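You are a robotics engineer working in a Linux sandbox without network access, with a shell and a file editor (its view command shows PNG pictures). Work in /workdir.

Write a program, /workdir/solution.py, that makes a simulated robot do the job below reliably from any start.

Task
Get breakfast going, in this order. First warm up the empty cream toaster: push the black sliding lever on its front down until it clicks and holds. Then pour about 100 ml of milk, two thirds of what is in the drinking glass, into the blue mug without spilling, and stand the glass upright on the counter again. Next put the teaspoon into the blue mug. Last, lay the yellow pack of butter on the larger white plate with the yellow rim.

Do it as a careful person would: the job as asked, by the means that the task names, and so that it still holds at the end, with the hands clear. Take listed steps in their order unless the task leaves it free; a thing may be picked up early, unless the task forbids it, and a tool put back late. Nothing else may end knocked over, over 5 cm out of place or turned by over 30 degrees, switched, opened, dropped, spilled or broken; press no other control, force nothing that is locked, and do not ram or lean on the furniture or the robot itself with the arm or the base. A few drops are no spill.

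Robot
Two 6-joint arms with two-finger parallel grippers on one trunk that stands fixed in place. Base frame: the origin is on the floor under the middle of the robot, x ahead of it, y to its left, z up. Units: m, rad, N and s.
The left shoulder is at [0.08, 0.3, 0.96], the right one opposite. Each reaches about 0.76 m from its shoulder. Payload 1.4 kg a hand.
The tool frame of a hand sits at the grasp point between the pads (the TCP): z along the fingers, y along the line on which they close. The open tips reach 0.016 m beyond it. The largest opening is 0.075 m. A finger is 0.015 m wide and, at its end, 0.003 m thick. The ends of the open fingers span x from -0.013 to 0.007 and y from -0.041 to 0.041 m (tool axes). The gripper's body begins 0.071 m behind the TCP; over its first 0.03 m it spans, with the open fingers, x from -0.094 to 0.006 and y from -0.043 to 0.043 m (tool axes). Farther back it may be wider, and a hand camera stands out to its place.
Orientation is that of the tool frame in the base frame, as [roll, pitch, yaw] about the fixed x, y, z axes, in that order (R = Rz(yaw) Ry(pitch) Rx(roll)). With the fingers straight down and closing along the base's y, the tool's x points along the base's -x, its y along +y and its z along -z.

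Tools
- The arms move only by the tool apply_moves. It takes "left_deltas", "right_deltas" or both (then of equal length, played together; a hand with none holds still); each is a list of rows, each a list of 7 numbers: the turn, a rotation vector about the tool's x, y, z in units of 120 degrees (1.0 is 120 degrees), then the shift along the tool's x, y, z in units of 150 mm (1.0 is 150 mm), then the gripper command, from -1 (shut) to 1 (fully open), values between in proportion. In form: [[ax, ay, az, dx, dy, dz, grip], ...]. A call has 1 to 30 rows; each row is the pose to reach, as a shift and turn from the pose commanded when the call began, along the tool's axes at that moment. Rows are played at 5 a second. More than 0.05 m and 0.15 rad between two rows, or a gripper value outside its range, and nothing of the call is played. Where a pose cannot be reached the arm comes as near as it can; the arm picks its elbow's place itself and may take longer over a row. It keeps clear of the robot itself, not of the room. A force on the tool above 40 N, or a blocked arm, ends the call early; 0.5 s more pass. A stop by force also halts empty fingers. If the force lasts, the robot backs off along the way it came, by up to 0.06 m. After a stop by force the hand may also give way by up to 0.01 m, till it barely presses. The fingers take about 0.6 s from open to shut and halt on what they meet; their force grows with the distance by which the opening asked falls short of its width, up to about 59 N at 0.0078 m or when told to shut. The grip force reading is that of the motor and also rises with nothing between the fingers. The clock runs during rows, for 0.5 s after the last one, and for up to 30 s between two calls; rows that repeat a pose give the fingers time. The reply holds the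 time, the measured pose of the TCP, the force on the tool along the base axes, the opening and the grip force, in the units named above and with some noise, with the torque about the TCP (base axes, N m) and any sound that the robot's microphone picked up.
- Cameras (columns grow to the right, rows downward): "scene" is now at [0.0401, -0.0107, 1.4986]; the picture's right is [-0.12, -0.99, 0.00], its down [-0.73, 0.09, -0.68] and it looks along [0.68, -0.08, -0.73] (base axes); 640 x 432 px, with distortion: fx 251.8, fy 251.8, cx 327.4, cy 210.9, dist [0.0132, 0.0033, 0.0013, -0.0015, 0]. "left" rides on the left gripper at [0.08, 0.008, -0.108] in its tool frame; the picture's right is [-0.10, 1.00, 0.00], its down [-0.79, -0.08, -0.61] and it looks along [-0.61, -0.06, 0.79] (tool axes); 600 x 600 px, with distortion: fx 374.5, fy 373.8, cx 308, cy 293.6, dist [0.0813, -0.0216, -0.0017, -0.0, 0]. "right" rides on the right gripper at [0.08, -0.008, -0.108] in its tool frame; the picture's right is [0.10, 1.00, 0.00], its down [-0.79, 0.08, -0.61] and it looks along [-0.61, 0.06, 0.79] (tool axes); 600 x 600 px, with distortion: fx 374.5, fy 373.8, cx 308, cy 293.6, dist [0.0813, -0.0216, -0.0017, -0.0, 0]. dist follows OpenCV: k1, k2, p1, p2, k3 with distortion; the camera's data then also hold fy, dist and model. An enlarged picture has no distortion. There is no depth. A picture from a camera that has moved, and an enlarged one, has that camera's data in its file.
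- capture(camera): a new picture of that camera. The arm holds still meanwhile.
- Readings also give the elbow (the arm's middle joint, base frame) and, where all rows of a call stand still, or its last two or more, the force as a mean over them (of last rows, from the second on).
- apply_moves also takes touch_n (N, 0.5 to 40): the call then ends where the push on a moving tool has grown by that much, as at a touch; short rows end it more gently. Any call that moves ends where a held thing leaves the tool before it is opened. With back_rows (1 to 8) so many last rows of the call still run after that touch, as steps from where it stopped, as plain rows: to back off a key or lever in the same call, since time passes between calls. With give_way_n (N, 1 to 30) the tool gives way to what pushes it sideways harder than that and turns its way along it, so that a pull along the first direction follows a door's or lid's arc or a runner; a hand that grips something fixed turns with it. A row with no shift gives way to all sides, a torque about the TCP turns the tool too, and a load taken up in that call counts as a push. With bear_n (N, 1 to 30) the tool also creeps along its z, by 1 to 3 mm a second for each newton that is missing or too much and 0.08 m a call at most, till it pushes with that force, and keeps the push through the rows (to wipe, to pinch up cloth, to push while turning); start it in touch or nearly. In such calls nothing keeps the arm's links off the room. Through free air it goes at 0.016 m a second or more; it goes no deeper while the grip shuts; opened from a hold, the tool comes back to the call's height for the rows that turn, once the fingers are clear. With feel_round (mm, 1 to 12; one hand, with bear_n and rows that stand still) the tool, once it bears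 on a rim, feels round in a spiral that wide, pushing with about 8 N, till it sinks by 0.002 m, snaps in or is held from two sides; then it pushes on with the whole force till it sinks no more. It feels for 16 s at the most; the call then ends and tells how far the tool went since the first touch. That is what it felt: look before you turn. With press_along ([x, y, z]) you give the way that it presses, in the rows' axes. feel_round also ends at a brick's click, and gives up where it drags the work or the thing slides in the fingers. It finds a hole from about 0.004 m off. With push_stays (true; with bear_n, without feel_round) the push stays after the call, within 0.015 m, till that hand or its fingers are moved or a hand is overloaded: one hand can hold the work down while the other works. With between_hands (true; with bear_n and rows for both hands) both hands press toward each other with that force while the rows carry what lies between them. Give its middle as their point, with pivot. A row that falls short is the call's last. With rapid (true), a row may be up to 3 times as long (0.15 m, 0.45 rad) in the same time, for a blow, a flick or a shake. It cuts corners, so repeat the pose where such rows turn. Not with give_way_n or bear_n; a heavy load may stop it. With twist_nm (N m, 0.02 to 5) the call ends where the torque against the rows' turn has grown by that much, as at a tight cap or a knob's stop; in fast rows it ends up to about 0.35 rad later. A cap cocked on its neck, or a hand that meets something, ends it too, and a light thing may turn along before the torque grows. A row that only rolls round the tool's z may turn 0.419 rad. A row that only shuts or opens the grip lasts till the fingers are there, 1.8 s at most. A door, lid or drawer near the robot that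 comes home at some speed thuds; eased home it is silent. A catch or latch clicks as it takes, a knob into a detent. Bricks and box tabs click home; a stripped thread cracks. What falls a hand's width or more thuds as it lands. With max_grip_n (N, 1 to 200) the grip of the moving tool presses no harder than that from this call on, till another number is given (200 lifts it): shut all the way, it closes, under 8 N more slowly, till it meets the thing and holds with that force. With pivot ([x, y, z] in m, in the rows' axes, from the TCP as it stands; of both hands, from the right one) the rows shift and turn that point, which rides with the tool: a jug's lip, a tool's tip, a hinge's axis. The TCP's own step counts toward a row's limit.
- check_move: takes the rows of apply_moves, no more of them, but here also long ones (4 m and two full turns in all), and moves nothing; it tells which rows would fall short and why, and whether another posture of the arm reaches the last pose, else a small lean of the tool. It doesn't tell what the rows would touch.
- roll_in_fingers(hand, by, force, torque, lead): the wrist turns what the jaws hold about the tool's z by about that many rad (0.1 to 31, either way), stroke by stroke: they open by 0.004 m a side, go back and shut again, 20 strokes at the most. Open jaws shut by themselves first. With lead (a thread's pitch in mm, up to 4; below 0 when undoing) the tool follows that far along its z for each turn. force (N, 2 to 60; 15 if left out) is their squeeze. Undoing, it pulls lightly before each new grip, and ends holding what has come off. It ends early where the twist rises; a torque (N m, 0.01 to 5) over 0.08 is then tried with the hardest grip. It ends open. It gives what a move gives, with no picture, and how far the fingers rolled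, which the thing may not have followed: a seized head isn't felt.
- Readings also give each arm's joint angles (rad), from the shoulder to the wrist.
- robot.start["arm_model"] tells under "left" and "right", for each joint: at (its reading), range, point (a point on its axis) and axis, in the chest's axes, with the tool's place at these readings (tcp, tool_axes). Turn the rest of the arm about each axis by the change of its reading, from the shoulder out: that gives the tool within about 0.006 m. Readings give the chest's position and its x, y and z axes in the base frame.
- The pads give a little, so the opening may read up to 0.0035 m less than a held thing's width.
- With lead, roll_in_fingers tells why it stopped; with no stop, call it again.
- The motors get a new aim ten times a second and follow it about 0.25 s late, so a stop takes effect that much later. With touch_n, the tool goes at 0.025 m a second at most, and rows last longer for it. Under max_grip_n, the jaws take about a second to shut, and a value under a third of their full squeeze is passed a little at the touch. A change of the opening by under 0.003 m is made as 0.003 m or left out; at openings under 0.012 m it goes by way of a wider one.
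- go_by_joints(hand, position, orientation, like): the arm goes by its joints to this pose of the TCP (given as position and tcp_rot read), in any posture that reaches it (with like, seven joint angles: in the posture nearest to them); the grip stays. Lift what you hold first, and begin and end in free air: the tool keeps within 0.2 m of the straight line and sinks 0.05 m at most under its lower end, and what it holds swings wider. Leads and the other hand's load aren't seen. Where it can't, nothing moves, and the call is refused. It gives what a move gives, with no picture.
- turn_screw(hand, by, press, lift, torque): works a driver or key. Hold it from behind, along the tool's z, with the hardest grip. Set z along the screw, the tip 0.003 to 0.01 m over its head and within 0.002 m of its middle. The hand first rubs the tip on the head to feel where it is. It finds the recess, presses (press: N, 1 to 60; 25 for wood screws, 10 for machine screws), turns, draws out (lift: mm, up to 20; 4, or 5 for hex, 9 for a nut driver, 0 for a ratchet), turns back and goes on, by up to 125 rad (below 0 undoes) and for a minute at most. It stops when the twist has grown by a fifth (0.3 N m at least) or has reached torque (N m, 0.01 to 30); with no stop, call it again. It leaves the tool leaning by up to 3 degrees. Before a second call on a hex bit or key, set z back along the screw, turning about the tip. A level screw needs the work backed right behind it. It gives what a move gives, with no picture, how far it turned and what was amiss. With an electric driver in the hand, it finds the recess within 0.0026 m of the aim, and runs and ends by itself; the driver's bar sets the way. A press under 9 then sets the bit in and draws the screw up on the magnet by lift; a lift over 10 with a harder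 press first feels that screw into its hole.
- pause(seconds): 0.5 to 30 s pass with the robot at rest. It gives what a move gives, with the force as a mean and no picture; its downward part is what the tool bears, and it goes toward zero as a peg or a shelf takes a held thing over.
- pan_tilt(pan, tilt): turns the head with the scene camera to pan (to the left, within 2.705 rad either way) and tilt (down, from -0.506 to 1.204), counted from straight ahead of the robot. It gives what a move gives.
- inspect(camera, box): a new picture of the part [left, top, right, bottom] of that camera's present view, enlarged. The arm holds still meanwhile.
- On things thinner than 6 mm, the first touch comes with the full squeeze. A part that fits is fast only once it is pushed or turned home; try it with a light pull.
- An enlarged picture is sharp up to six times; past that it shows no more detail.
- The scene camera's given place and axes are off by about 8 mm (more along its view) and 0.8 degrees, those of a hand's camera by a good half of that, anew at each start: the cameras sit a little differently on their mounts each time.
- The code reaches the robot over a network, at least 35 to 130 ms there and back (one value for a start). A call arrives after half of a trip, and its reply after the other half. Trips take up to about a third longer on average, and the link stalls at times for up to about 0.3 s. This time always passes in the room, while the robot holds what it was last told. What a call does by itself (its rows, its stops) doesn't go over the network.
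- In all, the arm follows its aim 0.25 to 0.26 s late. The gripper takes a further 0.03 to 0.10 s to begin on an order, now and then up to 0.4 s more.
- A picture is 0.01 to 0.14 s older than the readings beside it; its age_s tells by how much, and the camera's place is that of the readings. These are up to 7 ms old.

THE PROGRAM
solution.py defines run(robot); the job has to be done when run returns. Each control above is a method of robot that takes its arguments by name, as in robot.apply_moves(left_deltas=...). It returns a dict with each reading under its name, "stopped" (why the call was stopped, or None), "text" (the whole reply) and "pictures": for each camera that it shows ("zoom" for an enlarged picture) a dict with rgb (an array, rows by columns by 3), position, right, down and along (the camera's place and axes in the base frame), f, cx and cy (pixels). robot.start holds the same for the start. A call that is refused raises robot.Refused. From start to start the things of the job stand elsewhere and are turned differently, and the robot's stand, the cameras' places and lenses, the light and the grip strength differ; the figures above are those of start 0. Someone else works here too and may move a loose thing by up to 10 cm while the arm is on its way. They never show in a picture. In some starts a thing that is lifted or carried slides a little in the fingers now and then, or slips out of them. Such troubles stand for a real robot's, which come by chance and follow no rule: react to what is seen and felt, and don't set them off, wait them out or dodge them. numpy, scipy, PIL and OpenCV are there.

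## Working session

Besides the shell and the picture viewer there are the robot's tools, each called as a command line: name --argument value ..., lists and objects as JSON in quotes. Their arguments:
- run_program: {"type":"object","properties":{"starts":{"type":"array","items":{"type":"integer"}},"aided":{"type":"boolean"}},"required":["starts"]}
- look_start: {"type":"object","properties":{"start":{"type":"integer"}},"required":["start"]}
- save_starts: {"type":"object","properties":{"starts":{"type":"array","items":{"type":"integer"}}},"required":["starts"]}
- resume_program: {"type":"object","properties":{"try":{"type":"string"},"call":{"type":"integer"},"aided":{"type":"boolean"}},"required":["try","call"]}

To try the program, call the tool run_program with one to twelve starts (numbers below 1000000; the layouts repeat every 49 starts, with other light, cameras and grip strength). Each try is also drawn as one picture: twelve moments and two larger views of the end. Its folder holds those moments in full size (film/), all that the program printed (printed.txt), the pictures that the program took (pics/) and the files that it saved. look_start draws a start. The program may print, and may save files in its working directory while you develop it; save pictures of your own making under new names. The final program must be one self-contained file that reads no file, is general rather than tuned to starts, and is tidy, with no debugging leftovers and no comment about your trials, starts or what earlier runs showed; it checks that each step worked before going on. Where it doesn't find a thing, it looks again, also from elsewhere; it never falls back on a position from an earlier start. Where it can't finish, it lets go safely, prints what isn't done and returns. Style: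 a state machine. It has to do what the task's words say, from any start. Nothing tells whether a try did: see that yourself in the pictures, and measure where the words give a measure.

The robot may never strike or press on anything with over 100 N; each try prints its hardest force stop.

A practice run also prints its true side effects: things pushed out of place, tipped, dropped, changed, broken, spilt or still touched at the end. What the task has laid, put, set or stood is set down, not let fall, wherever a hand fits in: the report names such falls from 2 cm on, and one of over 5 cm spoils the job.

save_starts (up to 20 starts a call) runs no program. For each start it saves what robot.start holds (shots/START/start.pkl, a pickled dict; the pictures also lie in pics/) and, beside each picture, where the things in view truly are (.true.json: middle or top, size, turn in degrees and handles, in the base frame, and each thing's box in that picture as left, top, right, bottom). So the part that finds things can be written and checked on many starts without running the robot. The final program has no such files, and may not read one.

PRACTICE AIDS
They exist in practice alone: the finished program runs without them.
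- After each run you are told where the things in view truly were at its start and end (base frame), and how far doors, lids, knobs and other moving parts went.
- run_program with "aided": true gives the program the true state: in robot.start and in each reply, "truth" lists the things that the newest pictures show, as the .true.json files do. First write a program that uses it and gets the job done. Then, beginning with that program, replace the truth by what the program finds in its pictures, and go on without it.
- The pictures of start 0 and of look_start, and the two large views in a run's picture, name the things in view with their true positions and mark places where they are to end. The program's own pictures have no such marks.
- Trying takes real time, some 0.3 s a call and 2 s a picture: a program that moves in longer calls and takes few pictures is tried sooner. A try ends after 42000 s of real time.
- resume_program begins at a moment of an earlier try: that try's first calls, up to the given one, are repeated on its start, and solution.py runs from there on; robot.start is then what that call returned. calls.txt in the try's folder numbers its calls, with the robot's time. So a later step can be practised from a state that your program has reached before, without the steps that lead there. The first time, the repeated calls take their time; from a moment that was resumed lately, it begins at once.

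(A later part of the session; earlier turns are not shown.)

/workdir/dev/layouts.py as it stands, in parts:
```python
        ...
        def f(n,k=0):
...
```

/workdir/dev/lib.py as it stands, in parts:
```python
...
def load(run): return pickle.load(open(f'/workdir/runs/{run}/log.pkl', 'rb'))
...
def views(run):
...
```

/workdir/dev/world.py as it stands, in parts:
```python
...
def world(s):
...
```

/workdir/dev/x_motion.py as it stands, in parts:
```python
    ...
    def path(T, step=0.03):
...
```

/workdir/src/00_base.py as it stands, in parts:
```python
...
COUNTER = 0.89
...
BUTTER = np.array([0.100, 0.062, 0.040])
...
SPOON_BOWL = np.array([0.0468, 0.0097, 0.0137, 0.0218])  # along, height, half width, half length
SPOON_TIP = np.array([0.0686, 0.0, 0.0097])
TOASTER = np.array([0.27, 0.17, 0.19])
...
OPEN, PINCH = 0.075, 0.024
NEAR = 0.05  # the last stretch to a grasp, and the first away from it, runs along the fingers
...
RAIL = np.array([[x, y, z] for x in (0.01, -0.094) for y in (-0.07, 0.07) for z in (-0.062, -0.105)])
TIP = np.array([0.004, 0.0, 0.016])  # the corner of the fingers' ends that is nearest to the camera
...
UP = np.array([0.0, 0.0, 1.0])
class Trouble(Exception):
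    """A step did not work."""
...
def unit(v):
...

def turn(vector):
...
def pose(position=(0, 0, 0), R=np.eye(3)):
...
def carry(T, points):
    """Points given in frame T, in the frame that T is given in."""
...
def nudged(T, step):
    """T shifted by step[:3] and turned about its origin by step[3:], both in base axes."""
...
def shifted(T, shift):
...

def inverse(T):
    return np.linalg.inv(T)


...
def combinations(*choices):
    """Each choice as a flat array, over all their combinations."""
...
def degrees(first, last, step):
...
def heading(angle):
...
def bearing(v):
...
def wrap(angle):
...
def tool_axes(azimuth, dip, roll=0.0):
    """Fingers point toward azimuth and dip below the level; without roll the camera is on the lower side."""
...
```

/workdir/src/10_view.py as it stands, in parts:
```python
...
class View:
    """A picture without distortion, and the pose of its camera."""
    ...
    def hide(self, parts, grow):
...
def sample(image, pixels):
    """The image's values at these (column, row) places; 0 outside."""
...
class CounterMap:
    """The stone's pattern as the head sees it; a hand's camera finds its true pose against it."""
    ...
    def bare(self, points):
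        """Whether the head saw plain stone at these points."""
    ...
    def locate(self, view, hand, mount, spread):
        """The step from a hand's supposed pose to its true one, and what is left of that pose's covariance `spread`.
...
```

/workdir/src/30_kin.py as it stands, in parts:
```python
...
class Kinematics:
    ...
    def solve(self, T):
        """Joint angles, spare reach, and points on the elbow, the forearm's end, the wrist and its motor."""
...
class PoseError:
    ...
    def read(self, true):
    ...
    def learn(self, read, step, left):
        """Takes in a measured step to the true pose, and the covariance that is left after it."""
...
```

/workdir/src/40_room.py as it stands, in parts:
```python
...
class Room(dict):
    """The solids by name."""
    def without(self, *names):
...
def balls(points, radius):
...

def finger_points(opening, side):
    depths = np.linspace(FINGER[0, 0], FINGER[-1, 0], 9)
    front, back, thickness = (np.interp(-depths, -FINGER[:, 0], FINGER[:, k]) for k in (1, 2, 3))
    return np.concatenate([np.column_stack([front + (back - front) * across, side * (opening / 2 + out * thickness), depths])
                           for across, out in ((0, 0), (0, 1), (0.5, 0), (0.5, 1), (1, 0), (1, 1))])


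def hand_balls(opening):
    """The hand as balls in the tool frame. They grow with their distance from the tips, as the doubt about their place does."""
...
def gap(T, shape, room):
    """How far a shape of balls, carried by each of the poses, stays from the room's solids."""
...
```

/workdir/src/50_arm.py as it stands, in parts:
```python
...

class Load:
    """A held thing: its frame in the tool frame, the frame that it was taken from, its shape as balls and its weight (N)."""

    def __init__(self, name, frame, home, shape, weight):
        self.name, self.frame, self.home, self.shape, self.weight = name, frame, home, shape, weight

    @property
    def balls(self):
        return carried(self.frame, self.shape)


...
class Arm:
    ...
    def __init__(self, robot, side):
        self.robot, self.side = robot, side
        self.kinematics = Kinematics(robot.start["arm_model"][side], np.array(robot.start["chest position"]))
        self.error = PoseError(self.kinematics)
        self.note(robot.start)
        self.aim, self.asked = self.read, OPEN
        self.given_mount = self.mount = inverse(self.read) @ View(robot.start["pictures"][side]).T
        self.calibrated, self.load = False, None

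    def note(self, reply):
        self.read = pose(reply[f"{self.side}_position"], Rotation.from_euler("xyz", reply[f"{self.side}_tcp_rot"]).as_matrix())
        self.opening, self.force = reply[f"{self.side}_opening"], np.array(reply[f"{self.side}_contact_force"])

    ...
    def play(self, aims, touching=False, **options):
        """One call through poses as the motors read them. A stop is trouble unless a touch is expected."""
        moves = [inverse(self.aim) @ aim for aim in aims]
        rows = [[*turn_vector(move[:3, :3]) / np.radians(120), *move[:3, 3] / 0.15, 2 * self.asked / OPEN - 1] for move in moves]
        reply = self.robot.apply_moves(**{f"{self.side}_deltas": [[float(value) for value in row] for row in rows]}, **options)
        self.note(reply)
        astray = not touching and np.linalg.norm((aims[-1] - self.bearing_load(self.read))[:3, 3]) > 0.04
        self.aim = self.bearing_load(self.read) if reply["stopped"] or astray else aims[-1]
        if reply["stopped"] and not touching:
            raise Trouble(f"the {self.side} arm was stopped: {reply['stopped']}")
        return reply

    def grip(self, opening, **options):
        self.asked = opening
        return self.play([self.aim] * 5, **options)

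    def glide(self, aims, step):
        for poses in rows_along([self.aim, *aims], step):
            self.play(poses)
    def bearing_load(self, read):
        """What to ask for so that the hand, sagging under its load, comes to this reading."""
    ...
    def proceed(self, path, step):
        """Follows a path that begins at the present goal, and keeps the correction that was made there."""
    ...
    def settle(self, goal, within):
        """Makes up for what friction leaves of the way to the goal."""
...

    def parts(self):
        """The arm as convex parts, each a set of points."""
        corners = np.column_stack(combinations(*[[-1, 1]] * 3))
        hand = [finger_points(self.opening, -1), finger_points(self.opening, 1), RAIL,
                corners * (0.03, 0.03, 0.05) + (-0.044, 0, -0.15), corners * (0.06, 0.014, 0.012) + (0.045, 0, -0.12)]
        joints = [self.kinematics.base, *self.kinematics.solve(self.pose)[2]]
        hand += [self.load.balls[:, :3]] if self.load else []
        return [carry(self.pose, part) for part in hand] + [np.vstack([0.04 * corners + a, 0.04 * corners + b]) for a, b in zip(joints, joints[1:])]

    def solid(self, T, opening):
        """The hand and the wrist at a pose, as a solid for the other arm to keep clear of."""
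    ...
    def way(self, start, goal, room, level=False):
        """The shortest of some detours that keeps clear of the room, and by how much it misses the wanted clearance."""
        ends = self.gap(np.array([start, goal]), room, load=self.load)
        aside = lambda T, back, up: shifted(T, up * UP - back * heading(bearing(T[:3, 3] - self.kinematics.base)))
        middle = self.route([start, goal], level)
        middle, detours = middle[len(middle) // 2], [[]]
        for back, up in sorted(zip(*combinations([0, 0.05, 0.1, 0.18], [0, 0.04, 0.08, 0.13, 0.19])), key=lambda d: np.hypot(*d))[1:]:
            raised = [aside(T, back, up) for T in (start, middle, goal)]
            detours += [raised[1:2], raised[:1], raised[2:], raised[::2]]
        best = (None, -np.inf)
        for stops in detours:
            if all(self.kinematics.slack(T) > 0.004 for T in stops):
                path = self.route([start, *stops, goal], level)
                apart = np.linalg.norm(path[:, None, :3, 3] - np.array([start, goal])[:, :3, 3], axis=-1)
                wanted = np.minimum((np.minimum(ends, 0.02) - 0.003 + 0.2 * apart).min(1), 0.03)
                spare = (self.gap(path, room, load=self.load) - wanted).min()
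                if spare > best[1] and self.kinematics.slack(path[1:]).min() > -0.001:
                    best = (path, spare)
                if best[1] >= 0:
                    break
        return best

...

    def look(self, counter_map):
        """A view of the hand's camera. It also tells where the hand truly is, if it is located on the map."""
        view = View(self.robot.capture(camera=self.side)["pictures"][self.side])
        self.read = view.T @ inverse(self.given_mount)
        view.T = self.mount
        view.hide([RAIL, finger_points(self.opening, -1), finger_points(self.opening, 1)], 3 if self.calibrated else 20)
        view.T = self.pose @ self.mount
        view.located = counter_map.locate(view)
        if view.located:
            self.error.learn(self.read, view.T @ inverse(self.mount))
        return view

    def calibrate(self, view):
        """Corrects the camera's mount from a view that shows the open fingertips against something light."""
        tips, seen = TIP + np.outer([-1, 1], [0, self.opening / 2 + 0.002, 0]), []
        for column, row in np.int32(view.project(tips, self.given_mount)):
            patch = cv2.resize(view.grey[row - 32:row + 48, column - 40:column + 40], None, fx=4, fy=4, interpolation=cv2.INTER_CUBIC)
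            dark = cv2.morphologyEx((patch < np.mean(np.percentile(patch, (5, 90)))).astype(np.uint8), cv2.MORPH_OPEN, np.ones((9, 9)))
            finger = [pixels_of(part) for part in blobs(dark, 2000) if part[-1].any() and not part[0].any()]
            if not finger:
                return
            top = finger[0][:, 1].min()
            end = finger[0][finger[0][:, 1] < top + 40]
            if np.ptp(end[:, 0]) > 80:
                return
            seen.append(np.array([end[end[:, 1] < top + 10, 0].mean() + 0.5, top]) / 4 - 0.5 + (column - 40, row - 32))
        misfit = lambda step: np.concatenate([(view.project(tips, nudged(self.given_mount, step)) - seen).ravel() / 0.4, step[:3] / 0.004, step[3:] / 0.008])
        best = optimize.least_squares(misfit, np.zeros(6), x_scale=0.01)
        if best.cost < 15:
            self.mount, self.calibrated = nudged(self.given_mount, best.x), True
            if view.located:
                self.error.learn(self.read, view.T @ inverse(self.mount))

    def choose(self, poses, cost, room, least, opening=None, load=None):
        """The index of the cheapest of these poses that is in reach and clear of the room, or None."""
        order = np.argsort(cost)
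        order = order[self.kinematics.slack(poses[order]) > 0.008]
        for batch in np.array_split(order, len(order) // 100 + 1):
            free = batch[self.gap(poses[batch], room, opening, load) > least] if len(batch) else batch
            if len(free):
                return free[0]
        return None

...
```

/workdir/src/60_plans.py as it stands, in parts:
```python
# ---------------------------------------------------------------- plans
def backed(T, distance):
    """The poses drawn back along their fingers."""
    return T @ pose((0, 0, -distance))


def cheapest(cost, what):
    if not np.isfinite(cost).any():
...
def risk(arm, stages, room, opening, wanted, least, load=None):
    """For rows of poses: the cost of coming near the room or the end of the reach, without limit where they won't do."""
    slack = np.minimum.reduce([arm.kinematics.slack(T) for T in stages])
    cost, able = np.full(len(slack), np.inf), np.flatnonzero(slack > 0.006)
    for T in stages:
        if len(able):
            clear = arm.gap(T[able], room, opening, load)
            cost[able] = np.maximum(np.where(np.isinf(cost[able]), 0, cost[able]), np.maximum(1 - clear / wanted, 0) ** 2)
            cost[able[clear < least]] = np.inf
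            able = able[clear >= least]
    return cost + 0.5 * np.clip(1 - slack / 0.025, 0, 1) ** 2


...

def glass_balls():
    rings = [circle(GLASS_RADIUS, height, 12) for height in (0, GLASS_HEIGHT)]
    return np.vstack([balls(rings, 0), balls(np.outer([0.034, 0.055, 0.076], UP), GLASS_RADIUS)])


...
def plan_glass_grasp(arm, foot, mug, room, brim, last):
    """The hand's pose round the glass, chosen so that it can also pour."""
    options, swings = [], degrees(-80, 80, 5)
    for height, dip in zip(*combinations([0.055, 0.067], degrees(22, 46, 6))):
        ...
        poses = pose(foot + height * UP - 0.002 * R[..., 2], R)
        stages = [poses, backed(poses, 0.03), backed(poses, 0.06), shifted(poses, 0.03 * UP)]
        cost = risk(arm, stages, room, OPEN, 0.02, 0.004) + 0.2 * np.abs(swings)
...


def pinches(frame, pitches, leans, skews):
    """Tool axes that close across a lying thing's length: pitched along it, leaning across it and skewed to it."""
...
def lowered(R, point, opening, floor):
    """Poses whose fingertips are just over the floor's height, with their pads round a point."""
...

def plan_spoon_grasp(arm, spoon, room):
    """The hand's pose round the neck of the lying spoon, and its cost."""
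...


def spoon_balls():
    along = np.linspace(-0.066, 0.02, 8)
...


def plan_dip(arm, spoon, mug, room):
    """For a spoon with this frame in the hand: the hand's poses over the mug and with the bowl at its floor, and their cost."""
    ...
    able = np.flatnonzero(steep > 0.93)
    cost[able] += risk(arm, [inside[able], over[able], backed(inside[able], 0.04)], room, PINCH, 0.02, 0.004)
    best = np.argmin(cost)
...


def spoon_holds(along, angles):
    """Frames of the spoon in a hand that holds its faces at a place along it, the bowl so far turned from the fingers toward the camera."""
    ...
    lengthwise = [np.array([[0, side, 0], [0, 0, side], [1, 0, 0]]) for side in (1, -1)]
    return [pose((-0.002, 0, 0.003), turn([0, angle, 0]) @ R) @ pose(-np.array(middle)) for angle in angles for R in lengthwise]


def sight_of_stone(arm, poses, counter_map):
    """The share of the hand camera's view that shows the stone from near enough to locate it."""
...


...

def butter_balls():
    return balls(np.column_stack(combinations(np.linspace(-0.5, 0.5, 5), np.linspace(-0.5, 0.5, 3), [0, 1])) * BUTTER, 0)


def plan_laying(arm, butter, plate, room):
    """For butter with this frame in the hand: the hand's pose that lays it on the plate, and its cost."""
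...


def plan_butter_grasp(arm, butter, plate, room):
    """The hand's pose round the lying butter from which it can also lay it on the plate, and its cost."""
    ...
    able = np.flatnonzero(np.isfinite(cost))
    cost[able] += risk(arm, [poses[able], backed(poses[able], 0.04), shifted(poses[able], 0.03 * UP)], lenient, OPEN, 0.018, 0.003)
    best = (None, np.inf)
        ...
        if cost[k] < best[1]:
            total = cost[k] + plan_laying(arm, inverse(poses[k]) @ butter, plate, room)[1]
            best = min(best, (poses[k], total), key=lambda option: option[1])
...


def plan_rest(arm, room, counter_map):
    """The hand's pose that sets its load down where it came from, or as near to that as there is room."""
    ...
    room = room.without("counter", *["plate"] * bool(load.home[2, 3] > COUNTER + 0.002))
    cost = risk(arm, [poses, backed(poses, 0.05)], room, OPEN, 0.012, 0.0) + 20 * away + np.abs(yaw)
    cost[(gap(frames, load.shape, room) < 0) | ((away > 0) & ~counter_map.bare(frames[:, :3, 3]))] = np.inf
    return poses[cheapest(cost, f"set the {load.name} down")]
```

View /tmp/a.png

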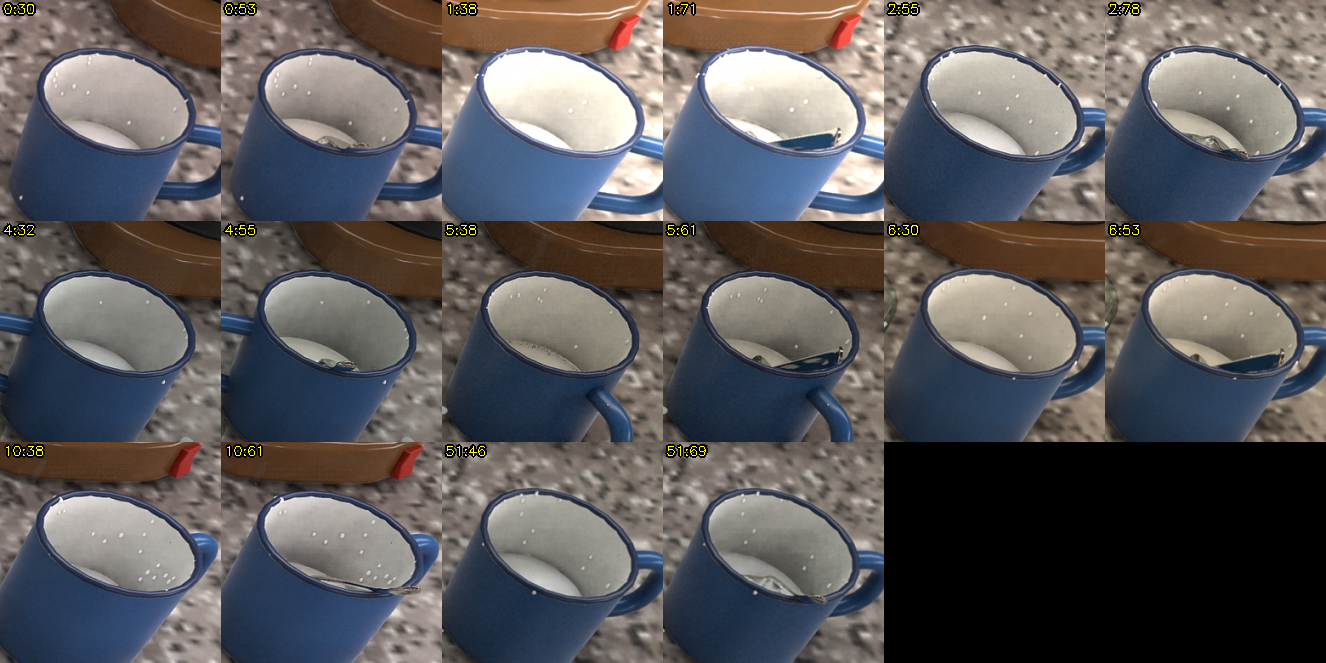

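```bash
cd /workdir; cat > dev/ed.py <<'EOF'
def sub(path, old, new, count=1):
    t=open(path).read(); assert t.count(old)>=1,(path,old); assert count!=1 or t.count(old)==1,(path,old,t.count(old)); open(path,'w').write(t.replace(old,new))
def cut(path, first, last, new):
    t=open(path).read(); a=t.index(first); b=t.index(last,a) if last else len(t); open(path,'w').write(t[:a]+new+t[b:])
EOF
python3 - <<'EOF'
import sys; sys.path.insert(0,'dev')
from ed import *
p='src/50_arm.py'
sub(p,'''        self.calibrated, self.load = False, None
''','''        self.map, self.calibrated = None, False
        self.load = self.dropped = None
        self.entered = None  # the opening with which the fingers went round a thing, till they have drawn back
''')
sub(p,'''        self.opening, self.force = reply''','''        self.opening, self.force = reply''')
cut(p,'''        self.note(reply)
        astray''','    def grip','''        self.note(reply)
        slipped = self.load and (self.opening < 0.0002 or "left the tool" in str(reply["stopped"]))
        if slipped:
            self.dropped, self.load = self.load, None
        astray = not touching and np.linalg.norm((aims[-1] - self.bearing_load(self.read))[:3, 3]) > 0.04
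        self.aim = self.bearing_load(self.read) if reply["stopped"] or astray else aims[-1]
        if slipped:
            raise Trouble(f"the {self.dropped.name} slipped out of the fingers")
        if astray or reply["stopped"] and not touching:
            raise Trouble(f"the {self.side} arm fell short: {reply['stopped'] or 'out of its reach'}")
        return reply

''')
sub(p,'''    def grip(self, opening, **options):
        self.asked = opening
        return self.play([self.aim] * 5, **options)
''','''    def grip(self, opening, **options):
        self.asked = opening
        self.play([self.aim] * 5, **options)
''')
sub(p,'''    def parts(self):''','''    def enter(self, goal):
        """Goes the last stretch to a grasp."""
        self.entered = self.asked
        self.proceed([backed(goal, NEAR), goal], self.SLOW)
        self.look()
        self.settle(goal, 0.0025)

    def let_go(self):
        """Opens the fingers as wide as they came, and draws them back."""
        self.load = None
        self.grip(self.entered)
        self.entered = None
        self.glide([backed(self.aim, NEAR)], self.SLOW)

    def slack(self, T):
        return self.kinematics.slack(shifted(T, -self.error.shift))

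    def stand_off(self, T, distance, rise=0.0):
        """The pose drawn back along the fingers and raised, and brought toward the shoulder as far as the reach needs it."""
        T = shifted(backed(T, distance), rise * UP)
        return shifted(T, max(0.015 + self.kinematics.slack(T) - self.slack(T) - self.kinematics.solve(T)[1], 0) * unit(self.kinematics.base - T[:3, 3]))

    def parts(self):''')
sub(p,'''        return shifted(T, max(0.015 + self.kinematics.slack(T) - self.slack(T) - self.kinematics.solve(T)[1], 0) * unit(self.kinematics.base - T[:3, 3]))''',
'''        spare = self.kinematics.solve(shifted(T, -self.error.shift))[1]
        return shifted(T, max(0.015 - spare, 0) * unit(self.kinematics.base - T[:3, 3]))''')
sub(p,'if all(self.kinematics.slack(T) > 0.004 for T in stops):','if all(self.slack(T) > 0.004 for T in stops):')
sub(p,'self.kinematics.slack(path[1:]).min() > -0.001:','self.slack(path[1:]).min() > min(self.slack(path[[0, -1]]).min(), 0) - 0.001:')
sub(p,'order[self.kinematics.slack(poses[order]) > 0.008]','order[self.slack(poses[order]) > 0.008]')
cut(p,'    def look(self, counter_map):','    def calibrate','''    def picture(self, calibrating):
        time.sleep(0.3)
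        view = View(self.robot.capture(camera=self.side)["pictures"][self.side])
        self.read = view.T @ inverse(self.given_mount)
        if calibrating:
            self.calibrate(view)
        view.T = self.mount
        view.hide([RAIL, finger_points(self.opening, -1), finger_points(self.opening, 1)], 3 if self.calibrated else 20)
        return view

    def look(self, calibrating=False):
        """A view of the hand's camera. Where it shows the stone it also tells where the hand truly is; a surprise is looked at twice."""
        for _ in range(2):
            view = self.picture(calibrating)
            free, spread = view.free.copy(), self.error.spread(self.read)
            view.hide([self.load.balls[:, :3]] if self.load else [], 8)
            found, view.free = self.map.locate(view, self.pose, self.mount, spread), free
            if not found or found[0] @ np.linalg.solve(spread, found[0]) < 25:
                break
        if found:
            self.error.learn(self.read, *found)
        view.T = self.pose @ self.mount
        return view

''')
sub(p,'''            if view.located:
                self.error.learn(self.read, view.T @ inverse(self.mount))
''','')
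# backed is used by the arm: keep it with the geometry
sub('src/60_plans.py','''def backed(T, distance):
    """The poses drawn back along their fingers."""
    return T @ pose((0, 0, -distance))


''','')
sub('src/00_base.py','''def inverse(T):''','''def backed(T, distance):
    """The hand's poses drawn back along their fingers."""
    return T @ pose((0, 0, -distance))


def inverse(T):''')

p='src/60_plans.py'
sub(p,'arm.kinematics.slack(T) for T in stages','arm.slack(T) for T in stages')
sub(p,'stages = [poses, backed(poses, 0.03), backed(poses, 0.06), shifted(poses, 0.03 * UP)]','stages = [poses, backed(poses, NEAR / 2), backed(poses, NEAR), shifted(poses, 0.03 * UP)]')
cut(p,'def plan_spoon_grasp','def spoon_balls','''def plan_spoon_grasp(arm, spoon, room, floor):
    """The hand's pose round the neck of the lying spoon, best with the handle free for the other hand, and its cost."""
    R, pitch, lean, skew = pinches(spoon, degrees(-55, 55, 5), degrees(-30, 30, 5), degrees(-20, 20, 10))
    poses = lowered(R, carry(spoon, NECK), PINCH, spoon[2, 3] + floor)
    bowl = np.arctan2(R[..., 0] @ spoon[:3, 0], R[..., 2] @ spoon[:3, 0])
    cost = 0.3 * pitch ** 2 + 3 * lean ** 2 + 3 * skew ** 2 + 3 * ((bowl > np.radians(-69)) & (bowl < np.radians(99)))
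    room = Room(room, counter=lambda p: p[..., 2] - COUNTER + 0.015).without("spoon", *["plate"] * bool(spoon[2, 3] > COUNTER))
    cost += risk(arm, [poses, backed(poses, NEAR / 2), backed(poses, NEAR), shifted(poses, 0.03 * UP)], room, PINCH, 0.015, 0.002)
    best = np.argmin(cost)
    return poses[best], cost[best]


def pinched(spoon):
    """The frame that a spoon with this frame between open fingers takes when they shut on its neck."""
    R = turn(np.cross(spoon[:3, 0], unit(spoon[:3, 0] * (1, 0, 1)))) @ spoon[:3, :3]
    return pose(carry(spoon, NECK) * (1, 0, 1), R) @ pose(-NECK)


''')
sub('src/00_base.py','SPOON_TIP = np.array([0.0686, 0.0, 0.0097])','SPOON_TIP, NECK = np.array([0.0686, 0.0, 0.0097]), np.array([0.0, 0.0, 0.01])')
sub(p,'backed(inside[able], 0.04)], room','backed(inside[able], NEAR)], room')
sub(p,'return [pose((-0.002, 0, 0.003)','return [pose((-0.005, 0, 0.003)')
cut(p,'def sight_of_stone','def butter_balls','''def blindness(arm, poses):
    """The cost of poses from which the hand's camera sees too little of the stone to locate it."""
    rays = np.column_stack(combinations(np.linspace(-0.7, 0.7, 7), np.linspace(-0.7, -0.1, 5), [1.0]))
    cameras, grid = poses @ arm.mount, arm.map.grid
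    rays, heights = unit(rays) @ np.swapaxes(cameras[:, :3, :3], 1, 2), cameras[:, 2, 3] - COUNTER
    spots = cameras[:, None, :3, 3] - rays * heights[:, None, None] / np.minimum(rays[..., 2:], -0.01)
    stone = sample(arm.map.stony.astype(np.float32), (spots[..., 1::-1] - grid.low[::-1]) / grid.cell) * (rays[..., 2] < -0.22)
    return np.maximum(1 - stone.mean(1) / 0.3, 0) + 15 * np.maximum(0.11 - heights, 0)


def plan_pass(giver, taker, holds, plate, room):
    """The giver's pose, and the spoon's frame in the taker's hand, for handing the spoon over low above the plate; or None."""
    swings, dips, rolls = combinations(degrees(-50, 70, 10), degrees(0, 70, 10), degrees(-110, 110, 10))
    R = tool_axes(bearing(plate - taker.kinematics.base) - np.sign(taker.kinematics.base[1]) * swings, dips, rolls)
    own, options = giver.solid(giver.pose, 0), []
    for hold, price in holds:
        relative = giver.load.frame @ inverse(hold)
        apart = gap(giver.pose @ np.array([backed(relative, back) for back in (0, NEAR / 2, NEAR)]), hand_balls(2 * PINCH), Room(hand=own)).min()
        for back, side, height in zip(*combinations([0.02, 0.06, 0.1], [-0.04, 0, 0.04], [0.07, 0.1, 0.13])) if apart > 0.003 else []:
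            takes = pose(plate + (-back, side, height) - R @ hold[:3, 3], R)
            gives = takes @ inverse(relative)
            able = np.flatnonzero((taker.slack(takes) > 0.015) & (giver.slack(gives) > 0.015))
            cost = price + 3 * (back + abs(side)) + 0.5 * (back > 0.08) + 4 * height + max(1 - apart / 0.012, 0) + 0.15 * np.abs(swings[able])
            options += [(value, gives[k], takes[k], hold) for value, k in zip(cost, able)]
    if not options:
        return None
    cost, gives, takes, holds = (np.array(column) for column in zip(*options))
    cost += blindness(giver, gives) + blindness(taker, takes)
    best, least = None, np.inf
    for batch in np.array_split(np.argsort(cost), len(cost) // 300 + 1):
        if cost[batch[0]] > least - 0.1:
            break
        total = cost[batch] + risk(giver, [gives[batch], backed(gives[batch], NEAR)], room, PINCH, 0.025, 0.01, giver.load)
        total += risk(taker, [takes[batch], backed(takes[batch], NEAR)], room, 2 * PINCH, 0.025, 0.01)
        if total.min() < least:
            best, least = batch[total.argmin()], total.min()
    return None if best is None else (gives[best], holds[best])


''')
cut(p,'def plan_laying','def plan_butter_grasp','''def plan_laying(arm, load, plate, room, facing=None):
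    """The hand's pose that lays a load on the plate, if asked with its x toward a bearing, and its cost."""
    yaw, short, tilt = combinations(degrees(-180, 170, 10), [0, 0.015, 0.03], degrees(0, 18, 6))
    away = heading(bearing(plate - arm.kinematics.base))
    frames = pose(plate - np.outer(short, away), turn(np.outer(tilt, np.cross(away, UP))) @ turn(np.outer(yaw, UP)))
    frames[:, 2, 3] -= gap(frames, load.shape, Room(plate=room["plate"]))
    poses = frames @ inverse(load.frame)
    lenient = Room(room, plate=lambda p: room["plate"](p) + 0.015, counter=lambda p: room["counter"](p) + 0.01)
    cost = risk(arm, [poses, shifted(poses, 0.025 * UP), backed(poses, NEAR)], lenient, OPEN, 0.02, 0.008) + 12 * short + 8 * tilt ** 2
    cost += 0.1 * np.abs(wrap(bearing(poses[:, :3, 2]) - bearing(away))) if facing is None else np.abs(wrap(yaw - facing))
    best = np.argmin(cost)
    return poses[best], cost[best]


''')
sub(p,'[poses[able], backed(poses[able], 0.04), shifted','[poses[able], backed(poses[able], NEAR), shifted')
sub(p,'plan_laying(arm, inverse(poses[k]) @ butter, plate, room)[1]','plan_laying(arm, Load("butter", inverse(poses[k]) @ butter, butter), plate, room)[1]')
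sub(p,'''def plan_rest(arm, room, counter_map):''','''def plan_turn(arm, butter, plate, room):
    """For butter that no hand can take: the shut hand's pose at its near side, and the push that turns it into a better lie."""
    inward = butter[:3, 1] * np.sign((butter[:3, 3] - arm.kinematics.base) @ butter[:3, 1])
    swings, dips = combinations(degrees(-30, 30, 10), degrees(25, 55, 10))
    R, push, room, options = tool_axes(bearing(inward) + swings, dips), 0.04 * inward, room.without("butter"), []
    lenient = Room(room, counter=lambda p: room["counter"](p) + 0.01).without("spoon")
    for end in (0.034 * butter[:3, 0], -0.034 * butter[:3, 0]):
        poses = pose(butter[:3, 3] + end - BUTTER[1] / 2 * inward + 0.014 * UP - R @ TIP, R)
        cost = risk(arm, [backed(poses, NEAR), poses, shifted(poses, push)], lenient, 0, 0.02, 0.004) + 0.3 * np.abs(swings) + 0.3 * dips
        after = nudged(butter, np.concatenate([0.4 * push, 0.5 * unit(np.cross(end, push))]))
        if gap(after, butter_balls(), room.without("counter", "spoon")) > 0.003:
            options.append((cost.min() + min(plan_butter_grasp(arm, after, plate, room)[1], 10), poses[cost.argmin()]))
    return options[cheapest(np.array([cost for cost, _ in options]), "take the butter")][1], push


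def plan_rest(arm, room):''')
sub(p,'[poses, backed(poses, 0.05)], room, OPEN, 0.012, 0.0)','[poses, backed(poses, NEAR)], room, arm.entered, 0.012, 0.0)')
sub(p,'~counter_map.bare(','~arm.map.bare(')

# the shapes of the loads go before the arm, with the other solids
import re
t=open(p).read(); moved=''
for name in ('glass_balls','spoon_balls','butter_balls'):
    a=t.index('def '+name); b=t.index('\n\n\n',a)+3; moved+=t[a:b]; t=t[:a]+t[b:]
open(p,'w').write(t)
sub('src/40_room.py','def finger_points',moved+'def finger_points')
p='src/50_arm.py'
cut(p,'class Load:','    @property','''class Load:
    """A held thing: its frame in the tool frame, and the frame that it was taken from."""

    KINDS = dict(glass=(glass_balls(), 1.8), spoon=(spoon_balls(), 0.2), butter=(butter_balls(), 2.45))  # shape, weight (N)

    def __init__(self, name, frame, home):
        self.name, self.frame, self.home = name, frame, home
        self.shape, self.weight = self.KINDS[name]

''')
EOF
cat > /tmp/t23.py <<'EOF'
import sys; sys.path.insert(0,'/workdir/dev')
from world import *
L=views('0'); M=CounterMap([e['view'] for e in L[:4]])
ang=lambda T:'%.0f/%.0f'%(np.degrees(bearing(T[:3,2])),np.degrees(np.arcsin(-T[2,2])))
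th=lambda f: np.degrees(np.arctan2(f[0,0],f[2,0]))
for s in eval(sys.argv[1]):
    w=world(s); t0=time.time(); o=[]; w.left.map=w.right.map=M
    G,c=plan_spoon_grasp(w.left,w.spoon,w.room,0.0015); f=pinched(inverse(G)@w.spoon)
    o.append('S %s th %.0f c %.2f'%(ang(G),th(f),c))
    room=w.room.without('spoon')
    w.left.load=Load('spoon',f,w.spoon)
    holds=[(h,plan_dip(w.right,h,w.mug,room)[2]) for h in spoon_holds(-0.05,degrees(-30,75,15))]
    o.append(''.join('x' if np.isfinite(c) else '.' for h,c in holds[::2]))
    r=plan_pass(w.left,w.right,[x for x in holds if np.isfinite(x[1])],w.plate,room)
    if r:
        g,h=r; t=g@f@inverse(h)
        o.append('| %s %s at %s th %.0f bl %.1f %.1f cam %.2f %.2f'%(ang(g),ang(t),((g@f)[:3,3]-w.plate).round(2),th(h),blindness(w.left,g[None])[0],blindness(w.right,t[None])[0],(g@w.left.mount)[2,3]-COUNTER,(t@w.right.mount)[2,3]-COUNTER))
    print(s,*o,'%.0fs'%(time.time()-t0),flush=True)
EOF
(OMP_NUM_THREADS=1 timeout 570 python3 /tmp/t23.py 'range(20)' > /tmp/o1 2>&1 & OMP_NUM_THREADS=1 timeout 570 python3 /tmp/t23.py 'range(20,40)' > /tmp/o2 2>&1; wait); cat /tmp/o1 /tmp/o2
```

```text
/workdir/src/60_plans.py:132: RuntimeWarning: invalid value encountered in arcsin
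  steep = np.arcsin(-axis[:, 2])
0 S 30/79 th -100 c 0.03 xxxxxxxx | -91/35 58/40 at [-0.06 -0.04  0.07] th 0 bl 0.0 0.0 cam 0.20 0.14 2s
1 S 12/79 th -80 c 0.03 xxxxxxxx | -78/33 28/40 at [-0.06 -0.04  0.07] th 0 bl 0.0 0.0 cam 0.18 0.12 2s
2 S -52/75 th 105 c 0.02 xxxxxxxx | -63/34 38/10 at [-0.02  0.    0.13] th 75 bl 0.0 0.7 cam 0.14 0.12 2s
3 S 36/74 th -75 c 0.05 xxxxxxxx | -81/35 18/40 at [-0.02  0.    0.1 ] th 30 bl 0.0 0.1 cam 0.23 0.16 2s
4 S -6/75 th 105 c 0.02 xxxxxxxx | -68/27 54/30 at [-0.02 -0.04  0.13] th 45 bl 0.0 0.3 cam 0.12 0.17 2s
5 S 29/76 th -80 c 0.10 xxxxxxxx | -74/29 28/40 at [-0.06 -0.04  0.07] th 0 bl 0.0 0.0 cam 0.17 0.12 2s
6 S -5/75 th 105 c 0.02 xxxxxxxx | -84/45 78/30 at [-0.06 -0.04  0.07] th -30 bl 0.1 0.0 cam 0.13 0.11 2s
7 S -67/55 th -69 c 0.92 .xxxxxxx | -71/38 2/30 at [-0.06  0.    0.1 ] th 30 bl 0.0 0.0 cam 0.23 0.13 1s
8 S 23/75 th 105 c 0.02 xxxxxxxx | -78/41 76/30 at [-0.06 -0.04  0.1 ] th 0 bl 0.0 0.0 cam 0.13 0.15 2s
9 S 3/70 th -70 c 0.04 xxxxxxxx | -81/37 24/50 at [-0.02  0.04  0.1 ] th 15 bl 0.0 0.0 cam 0.23 0.18 2s
10 S 4/65 th 115 c 0.08 .xxxxxxx | -68/28 52/10 at [-0.06  0.    0.13] th 45 bl 0.2 0.6 cam 0.13 0.12 1s
11 S 23/75 th 105 c 0.02 xxxxxxxx | -75/43 84/30 at [-0.06  0.    0.07] th -15 bl 0.1 0.0 cam 0.11 0.12 2s
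12 S -35/75 th 105 c 0.02 xxxxxxxx | -77/35 48/20 at [-0.02 -0.    0.13] th 15 bl 0.1 0.5 cam 0.15 0.14 2s
13 S 19/75 th -75 c 0.02 xxxxxxxx | -71/31 32/50 at [-0.06  0.    0.1 ] th 0 bl 0.0 0.0 cam 0.21 0.17 2s
14 S -29/68 th -70 c 0.14 xxxxxxxx | -73/31 20/30 at [-0.06  0.    0.1 ] th 30 bl 0.0 0.4 cam 0.22 0.13 2s
15 S 6/75 th 105 c 0.02 xxxxxxxx | -68/27 54/30 at [-0.02 -0.04  0.13] th 45 bl 0.0 0.3 cam 0.12 0.17 2s
16 S 23/62 th -70 c 0.62 .xxxxxxx | -77/36 26/30 at [-0.06 -0.    0.1 ] th 30 bl 0.0 0.4 cam 0.23 0.13 1s
17 S -40/70 th 110 c 0.04 xxxxxxxx | -88/43 92/30 at [-0.06  0.04  0.07] th -30 bl 0.1 0.0 cam 0.11 0.13 2s
18 S 61/80 th -100 c 0.01 xxxxxxxx | -92/27 62/50 at [-0.06  0.    0.07] th 15 bl 0.0 0.0 cam 0.20 0.17 2s
19 S -58/55 th -69 c 0.99 .xxxxxxx | -52/38 26/30 at [-0.02 -0.04  0.1 ] th 15 bl 0.0 0.3 cam 0.21 0.14 1s
/workdir/src/60_plans.py:132: RuntimeWarning: invalid value encountered in arcsin
  steep = np.arcsin(-axis[:, 2])
20 S 22/75 th 105 c 0.02 xxxxxxxx | -63/27 58/30 at [-0.02 -0.    0.13] th 45 bl 0.3 0.3 cam 0.12 0.17 2s
21 S -37/68 th -70 c 0.13 xxxxxxxx | -78/41 38/50 at [-0.02  0.    0.1 ] th 15 bl 0.0 0.0 cam 0.24 0.18 2s
22 S -58/75 th -75 c 0.03 xxxxxxxx | -73/35 28/40 at [-0.02  0.04  0.1 ] th 15 bl 0.0 0.1 cam 0.22 0.15 2s
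23 S 27/74 th -75 c 0.04 xxxxxxxx | -81/35 18/40 at [-0.02 -0.    0.1 ] th 30 bl 0.0 0.1 cam 0.23 0.16 2s
24 S 27/76 th -80 c 0.10 .xxxxxxx | -70/40 40/40 at [-0.06 -0.04  0.13] th 15 bl 0.0 0.1 cam 0.26 0.19 1s
25 S -70/85 th -95 c 0.01 xxxxxxxx | -83/29 62/50 at [-0.06 -0.    0.07] th 0 bl 0.0 0.0 cam 0.20 0.16 2s
26 S -13/75 th 105 c 0.02 xxxxxxxx | -77/35 48/20 at [-0.02  0.    0.13] th 15 bl 0.1 0.5 cam 0.15 0.14 2s
27 S -41/70 th -70 c 0.04 xxxxxxxx | -67/34 32/50 at [-0.06  0.    0.1 ] th 0 bl 0.0 0.0 cam 0.21 0.17 2s
28 S 19/75 th 105 c 0.02 xxxxxxxx | -51/40 62/20 at [-0.02 -0.    0.13] th 75 bl 0.0 0.5 cam 0.15 0.15 2s
29 S -18/70 th 110 c 0.04 xxxxxxxx | -70/40 72/20 at [-0.02 -0.    0.13] th 0 bl 0.1 0.5 cam 0.17 0.14 2s
30 S -3/69 th -70 c 0.12 xxxxxxxx | -81/36 20/40 at [-0.06  0.    0.1 ] th 30 bl 0.0 0.3 cam 0.23 0.15 2s
31 S 16/68 th -70 c 0.13 xxxxxxxx | -65/35 28/40 at [-0.06 -0.04  0.07] th 0 bl 0.0 0.0 cam 0.18 0.12 2s
32 S 34/75 th 105 c 0.02 xxxxxxxx | -78/27 48/30 at [-0.02 -0.04  0.13] th 30 bl 0.1 0.4 cam 0.12 0.17 2s
33 S -26/75 th -75 c 0.02 xxxxxxxx | -73/35 28/40 at [-0.02  0.04  0.1 ] th 15 bl 0.0 0.0 cam 0.22 0.15 2s
34 S -3/55 th 125 c 0.11 xxxxxxxx | -61/33 46/10 at [-0.06  0.04  0.13] th 75 bl 0.1 0.6 cam 0.13 0.13 2s
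35 S 8/70 th -70 c 0.04 xxxxxxxx | -66/43 34/40 at [-0.02  0.    0.1 ] th 0 bl 0.0 0.0 cam 0.22 0.15 2s
36 S -68/65 th -115 c 0.09 xxxxxxxx | -83/21 72/40 at [-0.06  0.04  0.07] th 0 bl 0.0 0.0 cam 0.19 0.15 2s
37 S 34/58 th -70 c 0.80 xxxxxxxx | -69/31 30/40 at [-0.06  0.    0.13] th 15 bl 0.0 0.2 cam 0.25 0.18 2s
38 S -31/70 th -70 c 0.04 xxxxxxxx | -72/43 28/40 at [-0.06 -0.04  0.07] th 0 bl 0.0 0.0 cam 0.19 0.12 2s
39 S 22/65 th 115 c 0.08 xxxxxxxx | -72/47 88/30 at [-0.1   0.04  0.07] th 75 bl 0.0 0.0 cam 0.13 0.13 2s
```

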